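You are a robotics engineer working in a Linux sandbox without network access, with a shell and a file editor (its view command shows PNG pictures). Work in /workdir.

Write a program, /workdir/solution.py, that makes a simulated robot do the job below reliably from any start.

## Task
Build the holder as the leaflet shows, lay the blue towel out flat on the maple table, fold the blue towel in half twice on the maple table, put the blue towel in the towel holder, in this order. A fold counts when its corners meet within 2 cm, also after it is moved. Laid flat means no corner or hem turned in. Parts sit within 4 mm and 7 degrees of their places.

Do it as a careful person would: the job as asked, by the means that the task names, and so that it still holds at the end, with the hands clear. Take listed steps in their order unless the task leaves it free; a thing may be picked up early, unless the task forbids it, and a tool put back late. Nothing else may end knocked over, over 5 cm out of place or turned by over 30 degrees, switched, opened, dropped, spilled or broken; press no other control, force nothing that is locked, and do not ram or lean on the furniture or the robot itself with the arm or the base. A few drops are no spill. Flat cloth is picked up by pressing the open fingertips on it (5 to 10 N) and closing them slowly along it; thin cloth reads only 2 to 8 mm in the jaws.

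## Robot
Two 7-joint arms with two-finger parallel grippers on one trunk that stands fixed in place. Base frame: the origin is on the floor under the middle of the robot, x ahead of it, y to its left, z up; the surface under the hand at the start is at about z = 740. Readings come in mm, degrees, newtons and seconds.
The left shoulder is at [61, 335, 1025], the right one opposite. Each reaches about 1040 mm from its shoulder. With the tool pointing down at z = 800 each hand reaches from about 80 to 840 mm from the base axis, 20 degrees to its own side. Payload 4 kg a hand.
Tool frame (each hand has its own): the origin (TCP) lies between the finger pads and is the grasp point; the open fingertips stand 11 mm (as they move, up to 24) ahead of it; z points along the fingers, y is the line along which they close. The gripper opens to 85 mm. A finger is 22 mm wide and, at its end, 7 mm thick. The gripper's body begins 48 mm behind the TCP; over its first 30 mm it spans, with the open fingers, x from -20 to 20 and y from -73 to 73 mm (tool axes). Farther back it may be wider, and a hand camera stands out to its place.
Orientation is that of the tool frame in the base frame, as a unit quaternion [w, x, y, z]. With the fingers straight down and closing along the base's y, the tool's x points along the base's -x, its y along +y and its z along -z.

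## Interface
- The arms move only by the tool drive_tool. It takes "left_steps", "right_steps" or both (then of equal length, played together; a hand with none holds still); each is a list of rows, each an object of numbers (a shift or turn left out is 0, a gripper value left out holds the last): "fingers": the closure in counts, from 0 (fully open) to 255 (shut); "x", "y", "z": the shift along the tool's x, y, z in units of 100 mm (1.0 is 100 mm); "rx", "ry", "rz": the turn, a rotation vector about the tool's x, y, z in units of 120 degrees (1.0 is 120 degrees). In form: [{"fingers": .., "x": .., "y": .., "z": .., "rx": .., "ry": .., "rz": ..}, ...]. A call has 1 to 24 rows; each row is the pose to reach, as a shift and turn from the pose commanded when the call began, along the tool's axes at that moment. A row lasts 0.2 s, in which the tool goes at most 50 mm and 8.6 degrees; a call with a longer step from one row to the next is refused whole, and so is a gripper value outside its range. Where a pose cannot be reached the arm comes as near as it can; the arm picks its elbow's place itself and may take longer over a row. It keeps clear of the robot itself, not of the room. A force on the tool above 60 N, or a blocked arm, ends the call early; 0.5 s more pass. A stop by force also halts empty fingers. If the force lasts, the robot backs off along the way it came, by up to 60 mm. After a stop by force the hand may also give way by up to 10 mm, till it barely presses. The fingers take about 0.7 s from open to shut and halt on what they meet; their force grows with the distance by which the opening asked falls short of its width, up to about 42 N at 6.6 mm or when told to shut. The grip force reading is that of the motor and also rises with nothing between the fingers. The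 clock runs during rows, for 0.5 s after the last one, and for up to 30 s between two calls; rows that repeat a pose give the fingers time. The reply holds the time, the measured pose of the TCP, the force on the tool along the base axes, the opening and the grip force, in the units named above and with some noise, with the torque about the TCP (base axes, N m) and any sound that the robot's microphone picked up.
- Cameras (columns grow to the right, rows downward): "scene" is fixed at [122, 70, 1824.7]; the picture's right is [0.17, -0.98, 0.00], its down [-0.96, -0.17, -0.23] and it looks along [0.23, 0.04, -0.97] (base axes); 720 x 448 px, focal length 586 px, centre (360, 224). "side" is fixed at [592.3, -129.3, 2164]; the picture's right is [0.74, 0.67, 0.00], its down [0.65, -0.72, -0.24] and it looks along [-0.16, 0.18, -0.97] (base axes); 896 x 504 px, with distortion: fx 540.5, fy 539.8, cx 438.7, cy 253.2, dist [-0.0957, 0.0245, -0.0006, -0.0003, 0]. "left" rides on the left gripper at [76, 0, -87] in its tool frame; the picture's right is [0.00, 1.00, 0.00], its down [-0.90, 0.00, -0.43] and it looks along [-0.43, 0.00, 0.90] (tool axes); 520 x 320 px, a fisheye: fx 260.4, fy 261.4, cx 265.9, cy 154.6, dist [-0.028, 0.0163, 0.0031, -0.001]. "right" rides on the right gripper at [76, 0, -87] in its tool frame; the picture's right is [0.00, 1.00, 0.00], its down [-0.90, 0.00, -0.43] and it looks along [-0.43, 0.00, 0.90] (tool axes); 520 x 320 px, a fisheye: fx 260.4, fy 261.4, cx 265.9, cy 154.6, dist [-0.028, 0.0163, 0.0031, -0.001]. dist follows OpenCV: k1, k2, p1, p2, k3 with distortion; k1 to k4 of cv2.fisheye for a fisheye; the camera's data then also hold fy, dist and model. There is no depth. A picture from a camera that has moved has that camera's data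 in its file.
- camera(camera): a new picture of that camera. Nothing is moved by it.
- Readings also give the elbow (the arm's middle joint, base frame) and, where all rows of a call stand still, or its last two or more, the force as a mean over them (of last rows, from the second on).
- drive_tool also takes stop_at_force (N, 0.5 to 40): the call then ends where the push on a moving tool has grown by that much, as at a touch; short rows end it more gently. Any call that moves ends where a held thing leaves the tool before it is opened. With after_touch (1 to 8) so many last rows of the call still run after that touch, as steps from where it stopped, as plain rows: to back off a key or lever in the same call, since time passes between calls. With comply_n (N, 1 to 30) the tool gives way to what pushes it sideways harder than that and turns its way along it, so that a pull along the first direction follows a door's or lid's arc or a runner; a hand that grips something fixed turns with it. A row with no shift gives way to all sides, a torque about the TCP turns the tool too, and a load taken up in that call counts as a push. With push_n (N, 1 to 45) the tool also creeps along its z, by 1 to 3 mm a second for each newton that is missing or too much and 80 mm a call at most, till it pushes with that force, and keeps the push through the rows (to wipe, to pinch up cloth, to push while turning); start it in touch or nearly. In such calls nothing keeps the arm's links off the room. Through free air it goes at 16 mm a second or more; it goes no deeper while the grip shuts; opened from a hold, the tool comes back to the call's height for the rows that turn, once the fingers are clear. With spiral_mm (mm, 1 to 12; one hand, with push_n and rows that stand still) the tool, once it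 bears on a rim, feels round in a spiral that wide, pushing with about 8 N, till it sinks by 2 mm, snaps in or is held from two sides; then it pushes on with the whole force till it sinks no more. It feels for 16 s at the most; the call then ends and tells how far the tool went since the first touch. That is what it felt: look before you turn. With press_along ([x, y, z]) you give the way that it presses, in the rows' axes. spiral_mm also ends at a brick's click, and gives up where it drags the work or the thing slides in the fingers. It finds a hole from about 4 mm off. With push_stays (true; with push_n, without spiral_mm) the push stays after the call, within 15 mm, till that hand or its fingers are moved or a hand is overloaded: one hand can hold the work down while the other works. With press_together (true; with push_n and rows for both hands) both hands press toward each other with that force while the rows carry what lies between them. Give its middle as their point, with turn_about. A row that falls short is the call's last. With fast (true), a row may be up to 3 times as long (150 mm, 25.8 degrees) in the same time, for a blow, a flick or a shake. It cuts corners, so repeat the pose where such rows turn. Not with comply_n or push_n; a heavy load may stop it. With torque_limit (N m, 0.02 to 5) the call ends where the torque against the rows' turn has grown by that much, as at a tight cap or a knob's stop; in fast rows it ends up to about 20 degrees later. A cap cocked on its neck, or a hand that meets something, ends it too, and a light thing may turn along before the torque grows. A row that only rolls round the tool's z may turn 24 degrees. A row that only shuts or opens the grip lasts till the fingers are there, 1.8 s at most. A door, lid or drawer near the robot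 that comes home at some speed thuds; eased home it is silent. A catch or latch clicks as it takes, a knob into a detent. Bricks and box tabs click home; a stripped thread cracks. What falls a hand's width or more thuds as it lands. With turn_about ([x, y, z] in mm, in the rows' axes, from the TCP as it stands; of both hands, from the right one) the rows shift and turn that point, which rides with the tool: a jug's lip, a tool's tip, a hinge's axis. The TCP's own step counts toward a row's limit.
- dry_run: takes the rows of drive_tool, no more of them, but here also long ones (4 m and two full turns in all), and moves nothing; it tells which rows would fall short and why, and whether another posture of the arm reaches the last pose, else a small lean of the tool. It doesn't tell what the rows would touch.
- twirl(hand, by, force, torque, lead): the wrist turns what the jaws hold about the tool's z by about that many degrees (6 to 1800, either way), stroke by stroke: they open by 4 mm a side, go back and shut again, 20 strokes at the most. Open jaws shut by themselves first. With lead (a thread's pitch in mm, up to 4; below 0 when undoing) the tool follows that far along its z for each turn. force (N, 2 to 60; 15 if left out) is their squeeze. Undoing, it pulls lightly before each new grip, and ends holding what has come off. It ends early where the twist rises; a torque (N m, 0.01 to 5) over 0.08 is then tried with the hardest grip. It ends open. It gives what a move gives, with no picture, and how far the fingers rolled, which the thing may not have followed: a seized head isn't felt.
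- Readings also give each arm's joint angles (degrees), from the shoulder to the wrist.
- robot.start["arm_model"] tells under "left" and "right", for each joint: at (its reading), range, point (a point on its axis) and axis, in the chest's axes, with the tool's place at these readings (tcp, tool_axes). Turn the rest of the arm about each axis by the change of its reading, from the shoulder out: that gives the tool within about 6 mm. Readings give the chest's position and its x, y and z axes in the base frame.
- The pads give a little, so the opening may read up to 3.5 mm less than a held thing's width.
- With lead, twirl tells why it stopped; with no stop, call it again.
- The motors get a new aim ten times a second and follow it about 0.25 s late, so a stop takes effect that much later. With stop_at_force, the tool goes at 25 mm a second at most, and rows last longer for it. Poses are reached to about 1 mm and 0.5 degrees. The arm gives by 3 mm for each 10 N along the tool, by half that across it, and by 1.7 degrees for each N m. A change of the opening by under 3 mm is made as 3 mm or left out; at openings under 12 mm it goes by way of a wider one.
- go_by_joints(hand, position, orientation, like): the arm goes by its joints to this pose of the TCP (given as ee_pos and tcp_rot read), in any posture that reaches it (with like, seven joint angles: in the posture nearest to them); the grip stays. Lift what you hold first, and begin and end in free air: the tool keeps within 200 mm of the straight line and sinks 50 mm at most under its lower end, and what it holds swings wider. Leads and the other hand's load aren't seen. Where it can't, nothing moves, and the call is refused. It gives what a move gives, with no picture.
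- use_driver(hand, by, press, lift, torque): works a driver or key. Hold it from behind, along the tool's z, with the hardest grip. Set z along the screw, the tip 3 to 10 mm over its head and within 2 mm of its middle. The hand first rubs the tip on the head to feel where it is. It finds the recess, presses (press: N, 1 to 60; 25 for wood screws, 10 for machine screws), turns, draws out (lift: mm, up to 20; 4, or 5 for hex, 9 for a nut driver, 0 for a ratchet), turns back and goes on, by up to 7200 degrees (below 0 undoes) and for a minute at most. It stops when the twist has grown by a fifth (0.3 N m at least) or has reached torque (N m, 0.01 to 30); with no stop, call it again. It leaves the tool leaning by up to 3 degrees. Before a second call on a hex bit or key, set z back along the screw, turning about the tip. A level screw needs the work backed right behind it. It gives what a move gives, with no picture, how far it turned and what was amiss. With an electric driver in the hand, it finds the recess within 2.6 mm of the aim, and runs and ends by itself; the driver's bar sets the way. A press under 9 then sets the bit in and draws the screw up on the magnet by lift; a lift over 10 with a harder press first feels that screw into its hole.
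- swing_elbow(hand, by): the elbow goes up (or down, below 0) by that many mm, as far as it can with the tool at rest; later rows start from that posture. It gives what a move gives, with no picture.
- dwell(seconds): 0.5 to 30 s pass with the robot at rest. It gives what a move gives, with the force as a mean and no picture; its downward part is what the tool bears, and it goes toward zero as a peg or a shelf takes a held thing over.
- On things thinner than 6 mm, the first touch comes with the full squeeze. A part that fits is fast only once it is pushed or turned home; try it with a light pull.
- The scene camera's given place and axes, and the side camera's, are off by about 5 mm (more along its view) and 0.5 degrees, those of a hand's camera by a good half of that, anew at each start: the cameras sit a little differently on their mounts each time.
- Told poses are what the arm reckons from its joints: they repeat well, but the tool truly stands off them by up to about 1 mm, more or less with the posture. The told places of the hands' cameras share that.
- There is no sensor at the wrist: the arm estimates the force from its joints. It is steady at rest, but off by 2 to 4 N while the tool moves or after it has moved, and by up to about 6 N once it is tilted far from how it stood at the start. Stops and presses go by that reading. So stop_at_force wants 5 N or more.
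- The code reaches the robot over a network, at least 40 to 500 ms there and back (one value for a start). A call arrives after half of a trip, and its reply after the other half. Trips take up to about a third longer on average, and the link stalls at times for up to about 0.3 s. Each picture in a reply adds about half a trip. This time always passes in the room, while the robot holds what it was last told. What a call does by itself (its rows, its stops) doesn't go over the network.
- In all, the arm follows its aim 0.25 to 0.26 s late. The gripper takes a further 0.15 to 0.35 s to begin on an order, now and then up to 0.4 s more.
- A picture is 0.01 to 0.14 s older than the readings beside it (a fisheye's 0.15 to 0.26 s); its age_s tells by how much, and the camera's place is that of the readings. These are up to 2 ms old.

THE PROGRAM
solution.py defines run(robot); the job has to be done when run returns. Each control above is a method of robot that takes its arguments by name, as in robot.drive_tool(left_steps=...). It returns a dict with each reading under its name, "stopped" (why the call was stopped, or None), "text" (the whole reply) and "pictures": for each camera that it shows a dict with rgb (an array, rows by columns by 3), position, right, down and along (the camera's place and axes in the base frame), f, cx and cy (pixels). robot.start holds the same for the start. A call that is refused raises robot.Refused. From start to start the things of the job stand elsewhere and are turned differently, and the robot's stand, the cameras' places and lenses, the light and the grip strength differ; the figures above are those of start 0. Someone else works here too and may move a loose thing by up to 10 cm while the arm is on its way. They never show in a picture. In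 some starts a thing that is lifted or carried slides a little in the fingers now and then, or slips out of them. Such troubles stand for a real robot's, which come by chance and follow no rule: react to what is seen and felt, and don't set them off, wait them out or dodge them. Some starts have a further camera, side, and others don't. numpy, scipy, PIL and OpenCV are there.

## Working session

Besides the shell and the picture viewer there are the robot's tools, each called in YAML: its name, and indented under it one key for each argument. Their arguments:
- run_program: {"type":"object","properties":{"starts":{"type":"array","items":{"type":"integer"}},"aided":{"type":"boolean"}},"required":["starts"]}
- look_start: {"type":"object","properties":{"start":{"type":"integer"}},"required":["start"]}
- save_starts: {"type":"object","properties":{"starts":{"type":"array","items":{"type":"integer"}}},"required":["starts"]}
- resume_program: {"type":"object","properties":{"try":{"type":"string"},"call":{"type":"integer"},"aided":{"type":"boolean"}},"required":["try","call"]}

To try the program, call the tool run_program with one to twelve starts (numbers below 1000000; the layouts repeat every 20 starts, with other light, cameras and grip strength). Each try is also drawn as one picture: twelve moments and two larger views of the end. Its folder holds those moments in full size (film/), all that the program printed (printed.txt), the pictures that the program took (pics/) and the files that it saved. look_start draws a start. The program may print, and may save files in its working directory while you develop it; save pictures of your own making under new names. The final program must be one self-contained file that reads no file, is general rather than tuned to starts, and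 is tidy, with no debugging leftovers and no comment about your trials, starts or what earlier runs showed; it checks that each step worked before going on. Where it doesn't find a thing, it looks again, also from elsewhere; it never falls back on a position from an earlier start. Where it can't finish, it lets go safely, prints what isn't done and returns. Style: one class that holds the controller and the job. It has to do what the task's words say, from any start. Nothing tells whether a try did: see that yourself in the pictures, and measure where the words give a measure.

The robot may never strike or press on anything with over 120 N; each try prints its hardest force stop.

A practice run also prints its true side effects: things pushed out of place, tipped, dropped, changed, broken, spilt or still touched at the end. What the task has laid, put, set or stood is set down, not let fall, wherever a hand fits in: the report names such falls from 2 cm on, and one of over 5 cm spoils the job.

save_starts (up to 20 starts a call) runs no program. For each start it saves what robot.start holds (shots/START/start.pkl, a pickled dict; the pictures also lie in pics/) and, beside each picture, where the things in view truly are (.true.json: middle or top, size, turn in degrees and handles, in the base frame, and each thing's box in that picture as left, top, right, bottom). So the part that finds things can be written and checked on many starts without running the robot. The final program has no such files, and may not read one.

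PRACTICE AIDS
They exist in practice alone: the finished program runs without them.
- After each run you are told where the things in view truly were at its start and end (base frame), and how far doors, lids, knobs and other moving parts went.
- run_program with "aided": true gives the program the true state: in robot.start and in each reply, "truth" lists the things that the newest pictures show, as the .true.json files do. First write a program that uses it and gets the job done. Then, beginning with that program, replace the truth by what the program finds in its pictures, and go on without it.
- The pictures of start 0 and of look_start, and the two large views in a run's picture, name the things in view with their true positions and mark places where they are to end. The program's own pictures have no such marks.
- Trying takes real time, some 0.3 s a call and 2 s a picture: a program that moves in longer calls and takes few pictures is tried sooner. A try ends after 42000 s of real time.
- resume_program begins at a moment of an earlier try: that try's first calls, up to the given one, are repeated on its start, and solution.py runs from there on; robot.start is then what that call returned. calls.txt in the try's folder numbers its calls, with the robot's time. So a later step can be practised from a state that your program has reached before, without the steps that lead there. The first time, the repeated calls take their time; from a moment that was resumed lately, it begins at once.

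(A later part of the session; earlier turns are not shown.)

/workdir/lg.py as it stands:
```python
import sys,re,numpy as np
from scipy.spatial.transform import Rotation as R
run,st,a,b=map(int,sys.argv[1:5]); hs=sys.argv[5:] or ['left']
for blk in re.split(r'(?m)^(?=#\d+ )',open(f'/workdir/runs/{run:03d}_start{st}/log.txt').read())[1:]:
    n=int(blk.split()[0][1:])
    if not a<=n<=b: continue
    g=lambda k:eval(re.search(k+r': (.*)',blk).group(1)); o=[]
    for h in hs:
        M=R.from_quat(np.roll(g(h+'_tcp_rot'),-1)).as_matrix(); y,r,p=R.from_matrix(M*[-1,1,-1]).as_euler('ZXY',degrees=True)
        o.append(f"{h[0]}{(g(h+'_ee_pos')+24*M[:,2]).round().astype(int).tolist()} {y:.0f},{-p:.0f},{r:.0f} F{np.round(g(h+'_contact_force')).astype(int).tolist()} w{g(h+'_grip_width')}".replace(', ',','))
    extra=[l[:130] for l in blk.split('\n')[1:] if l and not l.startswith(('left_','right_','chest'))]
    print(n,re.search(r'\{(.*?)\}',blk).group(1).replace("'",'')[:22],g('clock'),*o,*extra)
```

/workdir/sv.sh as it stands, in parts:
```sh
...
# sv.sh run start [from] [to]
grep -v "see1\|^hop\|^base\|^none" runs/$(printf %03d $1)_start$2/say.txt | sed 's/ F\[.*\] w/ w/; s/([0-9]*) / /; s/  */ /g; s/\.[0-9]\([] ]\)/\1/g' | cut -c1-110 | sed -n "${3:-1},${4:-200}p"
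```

View /workdir/runs/046_start109/film.png

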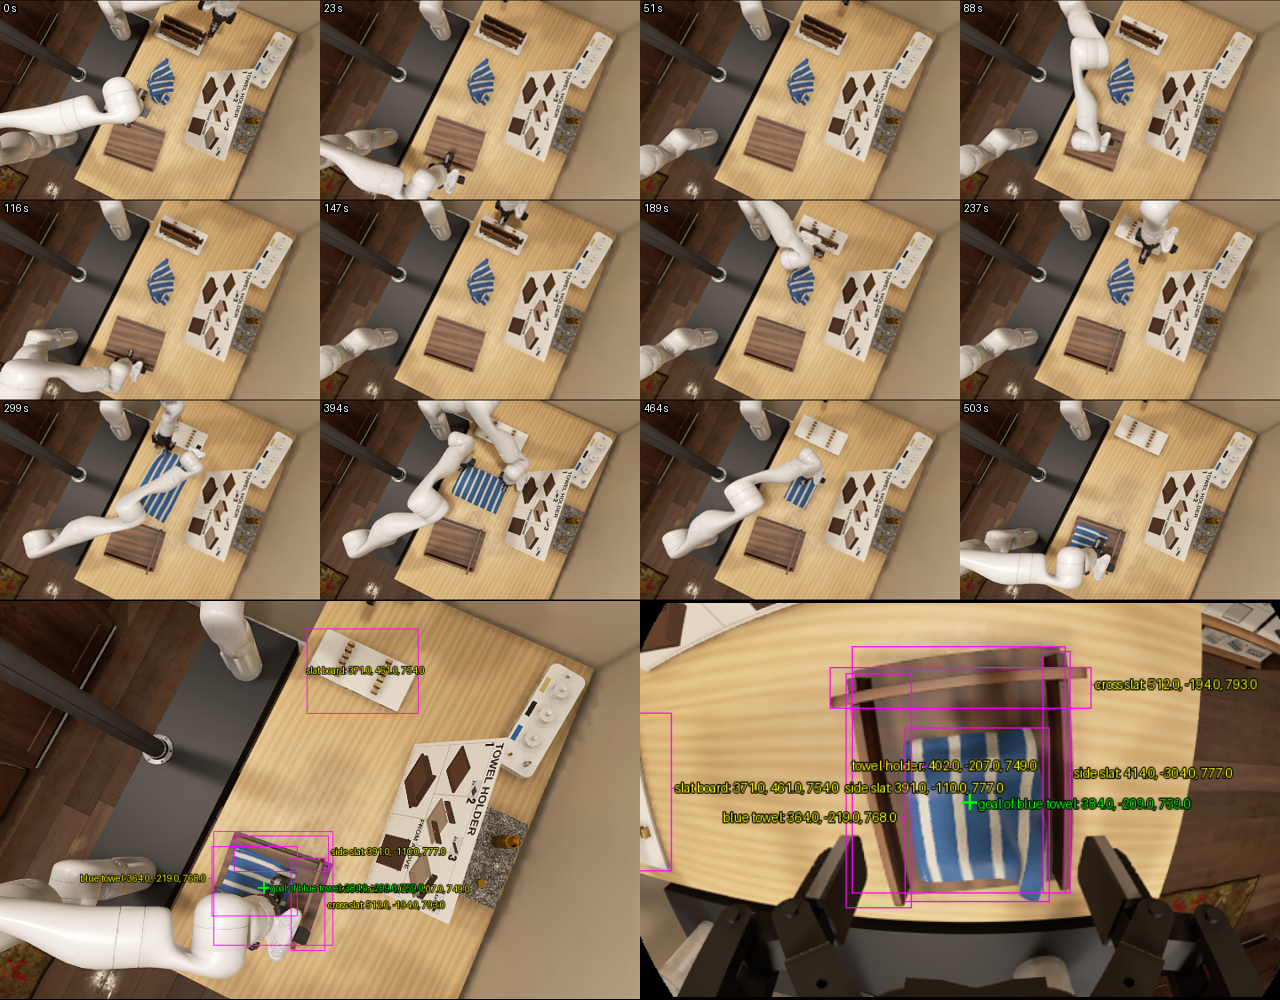

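```bash
cd /workdir; for s in 108 109 110 111 113 114 115; do echo "== $s"; grep -E "^(pinched)" runs/046_start$s/say.txt | sed 's/ F\[[^]]*\]//g; s/([0-9]*)//; s/  */ /g' | cut -c1-215; done; python lg.py 46 112 14 23 left
```

```text
== 108
pinched #125 t268 l: [341.3 560. 960.8] w85.1 r: [443.2 115.4 785.2] w2.3
pinched #131 t284 l: [364.3 226.3 789.8] w2.3 r: [443.5 115. 785.2] w2.3
pinched #153 t334 l: [507.9 248.9 788.5] w2.8 r: [502.6 -29.9 786.1] w2.8
pinched #177 t386 l: [517. 113.8 788.6] w2.3 r: [271. 120.1 787.4] w2.3
pinched #195 t440 l: [392.5 172.2 793.6] w5.3 r: [394.7 5.5 790.9] w4.4
pinched #214 t480 l: [340. 559.2 960.1] w84.9 r: [405.3 23.2 791.3] w4.8
== 109
pinched #124 t258 l: [339.2 559.2 960.8] w84.7 r: [441.1 167.3 785.6] w2.2
pinched #130 t271 l: [362.2 279.5 788.9] w2.2 r: [441.8 166.5 785.6] w2.2
pinched #152 t325 l: [495.6 291.9 788. ] w3.0 r: [492.9 17.8 785.8] w2.2
pinched #176 t382 l: [516.8 165.5 787.7] w2.2 r: [271.4 171. 787.4] w2.2
pinched #194 t430 l: [391.1 210.1 792.2] w3.7 r: [394.5 46.5 787.3] w4.1
pinched #213 t474 l: [341.9 559.8 959. ] w85.1 r: [405.5 193.8 787.5] w7.8
== 110
pinched #133 t264 l: [341.8 560.5 960.8] w84.8 r: [441.7 164.4 786.1] w2.3
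pinched #139 t280 l: [360.4 278. 789.2] w2.6 r: [442. 164.7 786.3] w2.3
pinched #162 t335 l: [341.2 559.3 959.8] w85.1 r: [493.3 319.7 787.7] w2.3
pinched #168 t352 l: [297.3 295.7 792.1] w2.6 r: [493. 319.3 787.5] w2.3
pinched #190 t398 l: [517.8 271.2 788.4] w2.6 r: [444.4 24.3 786.9] w2.3
pinched #214 t443 l: [536.3 267.1 787.8] w2.6 r: [517.8 23.3 786.2] w2.3
== 111
pinched #129 t230 l: [343.3 559.8 958.8] w84.8 r: [440.8 164.3 787.1] w2.3
pinched #135 t247 l: [360.8 278.9 788.5] w2.6 r: [440.7 164. 786.9] w2.3
pinched #157 t291 l: [499.3 284.6 788. ] w2.6 r: [506.1 15.7 787.5] w2.3
pinched #181 t344 l: [521.9 167.1 786.6] w2.0 r: [278. 173.3 787.1] w2.3
pinched #199 t386 l: [400.7 190.8 791. ] w3.6 r: [397.2 24.2 790.3] w3.6
pinched #218 t424 l: [339.7 560.1 960.1] w85.1 r: [403.8 170.5 790.1] w4.3
== 113
pinched #183 t345 l: [340.9 559.4 960.6] w85.2 r: [442.2 265.8 785.9] w2.4
pinched #189 t358 l: [361.2 377.6 789.4] w2.4 r: [442.3 265.5 785.8] w2.4
pinched #211 t407 l: [494.5 384.4 788.1] w2.4 r: [441.7 118.2 788.6] w5.2
== 114
pinched #126 t246 l: [340.3 559.3 961. ] w85.2 r: [439.6 165.8 787.4] w2.4
pinched #132 t260 l: [358.5 279.4 789.1] w2.4 r: [439.6 166.3 787.2] w2.4
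pinched #154 t306 l: [503.7 282.5 788. ] w2.4 r: [498.2 21.2 787.2] w2.4
pinched #178 t357 l: [515.3 154.2 788.2] w2.4 r: [269.6 155.9 786.3] w2.4
pinched #196 t402 l: [389.8 202.1 792.5] w3.2 r: [393.4 37.5 790.6] w2.4
pinched #215 t443 l: [339.5 560.3 958.6] w85.2 r: [394.7 58.8 791.4] w2.4
== 115
pinched #125 t273 l: [339.7 560.1 961. ] w85.1 r: [441.9 115.8 788.7] w2.3
pinched #131 t291 l: [358.7 229.1 789.8] w6.5 r: [441.7 115.3 788.3] w2.3
pinched #153 t344 l: [501.4 232.6 788.6] w2.3 r: [511.8 -38.9 786.6] w2.3
pinched #177 t402 l: [516.5 95.6 788.1] w2.3 r: [270. 99.9 788.6] w2.3
pinched #195 t450 l: [391.4 153.6 792.1] w4.9 r: [393.1 -12.5 791.9] w4.9
pinched #214 t497 l: [341.7 558.5 959.4] w84.7 r: [401.2 136.7 789.7] w7.2
14  26.9 l[341,560,960] -180,0,0 F[1,1,0] w85.1 right joints allow a turn about the tool's z of: [290.0, -130.0]
15  31.2 l[361,-206,926] 119,-27,-0 F[1,0,0] w85.1 left joints allow a turn about the tool's z of: [230.0, -220.0]
17  32.5 l[368,-200,901] 109,-27,0 F[0,-1,-1] w85.1 left joints allow a turn about the tool's z of: [210.0, -240.0]
19  35.4 l[338,-150,901] -171,-27,0 F[1,0,1] w85.1 left joints allow a turn about the tool's z of: [290.0, -70.0]
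21  36.8 l[350,-275,900] -171,-30,-0 F[2,0,0] w85.1 left hand out of reach, approached as far as the arm can: row 4 (row 4: the arm would meet the other arm; short by 35.0 mm and 1.0 left joints allow a turn about the tool's z of: [280.0, -10.0]
22  37.6 l[350,-275,900] -171,-30,-0 F[0,1,1] w85.1 left hand out of reach, approached as far as the arm can: row 1 (row 1: the arm would meet the other arm; short by 35.0 mm and 1.0 left joints allow a turn about the tool's z of: [280.0, -10.0]
23  38.4 l[350,-275,900] -171,-30,-0 F[1,1,1] w85.1 left hand out of reach, approached as far as the arm can: row 1 (row 1: the arm would meet the other arm; short by 35.0 mm and 1.0 left joints allow a turn about the tool's z of: [280.0, -10.0]
```

```bash
cd /workdir; python lg.py 46 114 190 200 left right | cut -c1-200; python lg.py 46 109 208 222 right | cut -c1-200; ls runs/046_start114 runs/046_start114/film runs/046_start114/pics | head -120 | tr '\n' ' '
```

```text
191  384.8 l[390,203,901] -89,16,0 F[0,-1,0] w48.4 r[394,36,900] 91,16,0 F[-2,0,0] w48.4 left joints allow a turn about the tool's z of: [360.0, -80.0] right joints allow a turn about the tool's z of:
192  386.1 l[390,202,788] -89,17,-0 F[2,-2,0] w48.4 r[392,36,788] 91,16,0 F[0,0,-1] w48.4 left joints allow a turn about the tool's z of: [350.0, -140.0] right joints allow a turn about the tool's z o
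193 stop_at_force: 9 388.6 l[390,202,743] -89,16,0 F[1,0,1] w48.4 r[393,36,743] 91,16,0 F[0,0,1] w48.4 left joints allow a turn about the tool's z of: [350.0, -140.0] right joints allow a turn about t
194 push_n: 7 389.9 l[390,202,742] -89,16,-0 F[-1,0,8] w48.8 r[394,37,742] 91,16,-0 F[0,-2,6] w48.8 left joints allow a turn about the tool's z of: [350.0, -140.0] right joints allow a turn about the 
195 push_n: 7 399.7 l[391,202,745] -89,16,0 F[0,0,8] w3.2 r[395,38,744] 91,16,0 F[-1,-1,7] w5.2 left joints allow a turn about the tool's z of: [350.0, -140.0] right joints allow a turn about the tool
196  401.9 l[390,202,792] -89,16,-0 F[1,-1,0] w3.2 r[393,37,791] 91,16,0 F[-2,0,0] w2.4 left joints allow a turn about the tool's z of: [350.0, -140.0] right joints allow a turn about the tool's z of:
197  403.6 l[392,201,883] -89,16,-0 F[1,-1,-1] w3.2 r[395,39,882] 91,16,0 F[0,0,0] w2.4 left joints allow a turn about the tool's z of: [360.0, -90.0] right joints allow a turn about the tool's z of: 
198  406.7 l[275,203,883] -90,16,0 F[1,0,0] w3.2 r[276,37,884] 90,16,0 F[0,-1,-1] w2.4 left joints allow a turn about the tool's z of: [360.0, -90.0] right joints allow a turn about the tool's z of: [
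199  407.7 l[276,202,858] -90,16,0 F[1,-1,0] w3.2 r[275,37,859] 90,16,0 F[-1,0,-1] w2.4 left joints allow a turn about the tool's z of: [360.0, -90.0] right joints allow a turn about the tool's z of: 
200  411.0 l[461,202,753] -90,16,0 F[-1,0,6] w3.2 r[459,36,751] 90,16,0 F[-2,-1,0] w2.4 left joints allow a turn about the tool's z of: [340.0, -140.0] right joints allow a turn about the tool's z of:
208  458.4 r[406,195,900] 179,0,0 F[0,0,-1] w48.5 right joints allow a turn about the tool's z of: [130.0, -260.0]
209  460.0 r[406,193,785] 179,0,0 F[1,-2,-2] w48.5 right joints allow a turn about the tool's z of: [140.0, -260.0]
210 stop_at_force: 9 462.6 r[405,194,741] 179,0,0 F[0,-3,2] w48.5 right joints allow a turn about the tool's z of: [140.0, -260.0]
211 push_n: 7 463.9 r[405,194,740] 179,0,0 F[0,-2,6] w48.5 right joints allow a turn about the tool's z of: [140.0, -260.0]
212 push_n: 7 472.1 r[406,197,744] 179,-0,-0 F[0,-1,8] w8.5 right joints allow a turn about the tool's z of: [140.0, -260.0]
213  473.8 r[405,194,788] 179,0,0 F[0,-2,-3] w7.8 right joints allow a turn about the tool's z of: [140.0, -260.0]
214  476.8 r[407,197,984] 179,0,0 F[0,-2,-4] w7.8 right joints allow a turn about the tool's z of: [120.0, -250.0]
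215  482.4 r[323,-215,985] 96,0,0 F[2,0,-1] w5.2 right joints allow a turn about the tool's z of: [60.0, -280.0]
216  485.6 r[240,-225,924] 96,0,0 F[0,-1,-1] w5.2 right joints allow a turn about the tool's z of: [60.0, -300.0]
217  486.8 r[240,-225,899] 96,0,0 F[0,0,0] w5.2 right joints allow a turn about the tool's z of: [60.0, -290.0]
218  490.4 r[420,-204,784] 96,0,0 F[0,-1,0] w5.2 right joints allow a turn about the tool's z of: [140.0, -340.0]
219  492.6 r[406,-206,766] 96,0,0 F[3,0,0] w5.2 right joints allow a turn about the tool's z of: [140.0, -350.0]
220 push_n: 4 493.9 r[406,-206,765] 96,0,0 F[2,-1,4] w5.2 right joints allow a turn about the tool's z of: [140.0, -350.0]
221 push_n: 4 496.3 r[444,-201,758] 97,-0,1 F[-2,-1,4] w55.1 right joints allow a turn about the tool's z of: [130.0, -340.0]
222  497.9 r[446,-201,827] 97,-0,0 F[-1,0,-4] w54.8 right joints allow a turn about the tool's z of: [140.0, -340.0]
runs/046_start114: calls.txt film film.png log.txt mount.txt p001_right_findbase.pkl p002_right_findbase.pkl p003_right_calibrate.pkl p004_right_calibrate.pkl p005_right_calibrate.pkl p006_right_calibrate.pkl p007_left_findbase.pkl p008_left_calibrate.pkl p009_left_calibrate.pkl p010_left_calibrate.pkl p011_left_calibrate.pkl p012_left_findslat.pkl p013_left_inspect.pkl p014_left_inspect.pkl p015_left_inspect.pkl p016_left_approach.pkl p017_right_findbase.pkl p018_left_findslat.pkl p019_left_inspect.pkl p020_left_inspect.pkl p021_left_inspect.pkl p022_left_approach.pkl p023_left_findslat.pkl p024_left_inspect.pkl p025_left_inspect.pkl p026_left_inspect.pkl p027_left_approach.pkl p028_left_seetowel.pkl p029_right_seetowel.pkl p030_left_seetowel.pkl p031_right_seetowel.pkl p032_left_seetowel.pkl p033_right_seetowel.pkl p034_left_seetowel.pkl p035_right_seetowel.pkl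 p036_left_seetowel.pkl p037_right_seetowel.pkl p038_right_run.pkl pics printed.txt say.txt solution.py  runs/046_start114/film: 00_0s.png 01_26s.png 02_54s.png 03_83s.png 04_109s.png 05_140s.png 06_187s.png 07_236s.png 08_294s.png 09_360s.png 10_442s.png 11_469s.png  runs/046_start114/pics: 000_left.json 000_left.png 000_right.json 000_right.png 000_scene.json 000_scene.png 000_side.json 000_side.png 004_right.json 004_right.png 007_right.json 007_right.png 009_right.json 009_right.png 012_right.json 012_right.png 014_right.json 014_right.png 017_right.json 017_right.png 021_left.json 021_left.png 023_left.json 023_left.png 026_left.json 026_left.png 028_left.json 028_left.png 031_left.json 031_left.png 033_left.json 033_left.png 038_left.json 038_left.png 040_left.json 040_left.png 042_left.json 042_left.png 052_left.json 052_left.png 062_right.json 062_right.png 083_left.json 083_left.png 087_left.json 087_left.png 089_left.json 089_left.png 091_left.json 091_left.png 101_left.json 101_left.png 113_left.json 113_left.png 117_left.json 117_left.png 
```

```bash
cd /workdir; python lg.py 46 113 230 249 left right | sed 's/ left joints.*//; s/ right joints.*//' | cut -c1-200; cat tw.py; cat t14.py
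```

```text
230  443.1 l[300,400,899] -84,14,0 F[2,-1,1] w48.0 r[505,430,901] -95,-32,17 F[-1,0,0] w48.4
231  444.4 l[300,400,786] -84,14,-0 F[-1,0,2] w48.0 r[505,432,787] -94,-29,16 F[-1,1,2] w48.4
232 stop_at_force: 9 447.3 l[300,399,744] -84,14,0 F[0,0,0] w48.0 r[503,430,751] -94,-29,16 F[0,0,2] w48.4
233 push_n: 7 448.6 l[300,398,741] -84,14,-0 F[0,2,4] w48.0 r[503,431,750] -94,-29,16 F[-2,-1,6] w48.4
234 push_n: 7 450.9 l[323,400,744] -84,14,-0 F[-5,-1,13] w2.4 r[482,431,746] -94,-29,16 F[2,0,5] w0.0
235  452.6 l[324,401,791] -84,14,-0 F[-1,0,0] w2.4 r[481,432,794] -94,-29,16 F[0,0,0] w0.0
236  454.4 l[322,400,792] -84,14,-0 F[0,0,0] w85.2 r[483,432,794] -94,-29,16 F[0,0,2] w84.8
237  455.6 l[323,400,792] -84,14,-0 F[-1,0,1] w85.2 r[483,432,901] -95,-30,17 F[0,1,2] w84.8
238  458.9 l[323,400,792] -84,14,-0 F[-1,0,1] w85.2 r[331,139,1048] 180,-11,1 F[1,0,1] w84.8
239  460.2 l[323,399,901] -84,14,0 F[0,0,0] w85.2 r[331,140,1047] 180,-11,1 F[1,-1,0] w84.8
240  463.7 l[456,357,1055] -180,-3,0 F[-2,0,0] w85.2 r[331,140,1048] 180,-11,1 F[1,-2,-1] w84.8
243  467.1 l[340,560,960] 180,-0,-0 F[1,0,1] w85.2 r[331,140,1048] 180,-11,1 F[0,0,0] w84.8
244  470.6 l[340,559,960] 180,-0,-0 F[1,1,1] w85.2 r[503,428,900] -89,-29,20 F[-1,0,3] w48.0
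245  471.8 l[340,559,960] 180,-0,-0 F[1,0,1] w85.2 r[503,430,788] -88,-27,19 F[-1,0,2] w48.0
246 stop_at_force: 9 474.6 l[340,559,960] 180,-0,-0 F[1,1,0] w85.2 r[502,426,751] -88,-27,18 F[0,0,3] w48.0
247 push_n: 7 475.8 l[340,559,960] 180,-0,-0 F[1,1,1] w85.2 r[503,428,751] -88,-27,18 F[-2,-2,5] w48.0
248 push_n: 7 483.9 l[340,559,960] 180,-0,-0 F[1,1,1] w85.2 r[504,430,745] -88,-26,18 F[-2,-2,6] w0.0
249  485.6 l[340,559,960] 180,-0,-0 F[1,1,1] w85.2 r[504,429,793] -88,-27,19 F[0,0,1] w0.0
"""python tw.py run start... : top views of every towel look"""
from tc import *
run=int(sys.argv[1]); ims=[]; k=float(__import__('os').environ.get('K',0.5)); sel=eval(__import__('os').environ.get('S','slice(None)')); rows=[]
for st in sys.argv[2:]:
    J=job(run,int(st)); fs=sorted(glob.glob(f'runs/{run:03d}_start{st}/p*.pkl')); row=[]
    for h in HANDS:
        f=[f for f in fs if h in f][0]; J.develop(h,pickle.load(open(f,'rb')))
    fs=[f for f in fs if 'seetowel' in f or 'dictcomp' in f or 'listcomp' in f]
    for a,b in list(zip(fs[::2],fs[1::2]))[sel]:
        cs=[pickle.load(open(f,'rb')) for f in (a,b)]; vs=[J.develop(h,c) for h,c in zip(HANDS,cs)]; t=J.towel_in(vs)
        T=[x for x in cs[1].get('truth',[]) if x['name']=='blue towel']; y=cs[0]['position'][1]-110
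        row.append(show(J,vs,[c['rgb'] for c in cs],t,k=k,yr=(y-290,y+290),xr=(190,630),true=T[0]['own_corners'] if T else None))
    rows.append(row)
n=min(max(map(len,rows)),int(1700/(580*k))); 
grid([im for r in rows for im in r+[np.zeros_like(rows[-1][0])]*(-len(r)%n)],n)
from tc import *
ims=[]
for run,st,i in eval(sys.argv[1]):
    J=job(run,int(st)); fs=sorted(glob.glob(f'runs/{run:03d}_start{st}/p*.pkl'))
    for h in HANDS:
        f=[f for f in fs if h in f][0]; J.develop(h,pickle.load(open(f,'rb')))
    fs=[f for f in fs if 'seetowel' in f][2*i:2*i+2]
    cs=[pickle.load(open(f,'rb')) for f in fs]; vs=[J.develop(h,c) for h,c in zip(HANDS,cs)]; t=J.towel_in(vs)
    T=[x for x in cs[1].get('truth',[]) if x['name']=='blue towel']; y=t.middle[1]; k=float(sys.argv[2]) if len(sys.argv)>2 else 1.1
    im=show(J,vs,[c['rgb'] for c in cs],t,k=k,yr=(y-240,y+240),xr=(230,640),true=T[0]['own_corners'] if T else None)
    for p in t.outline: im[np.clip(int((640-p[0])*k),0,im.shape[0]-1),np.clip(int((y+240-p[1])*k),0,im.shape[1]-1)]=(0,0,255)
    ims.append(im[:int(408*k),:int(478*k)])
grid(ims,min(len(ims),3))
```

```bash
cd /workdir; python t14.py "[(46,110,1),(46,110,2),(46,110,3),(46,113,1),(46,113,2),(46,109,1)]" 0.9
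```

```text
(no output)
```

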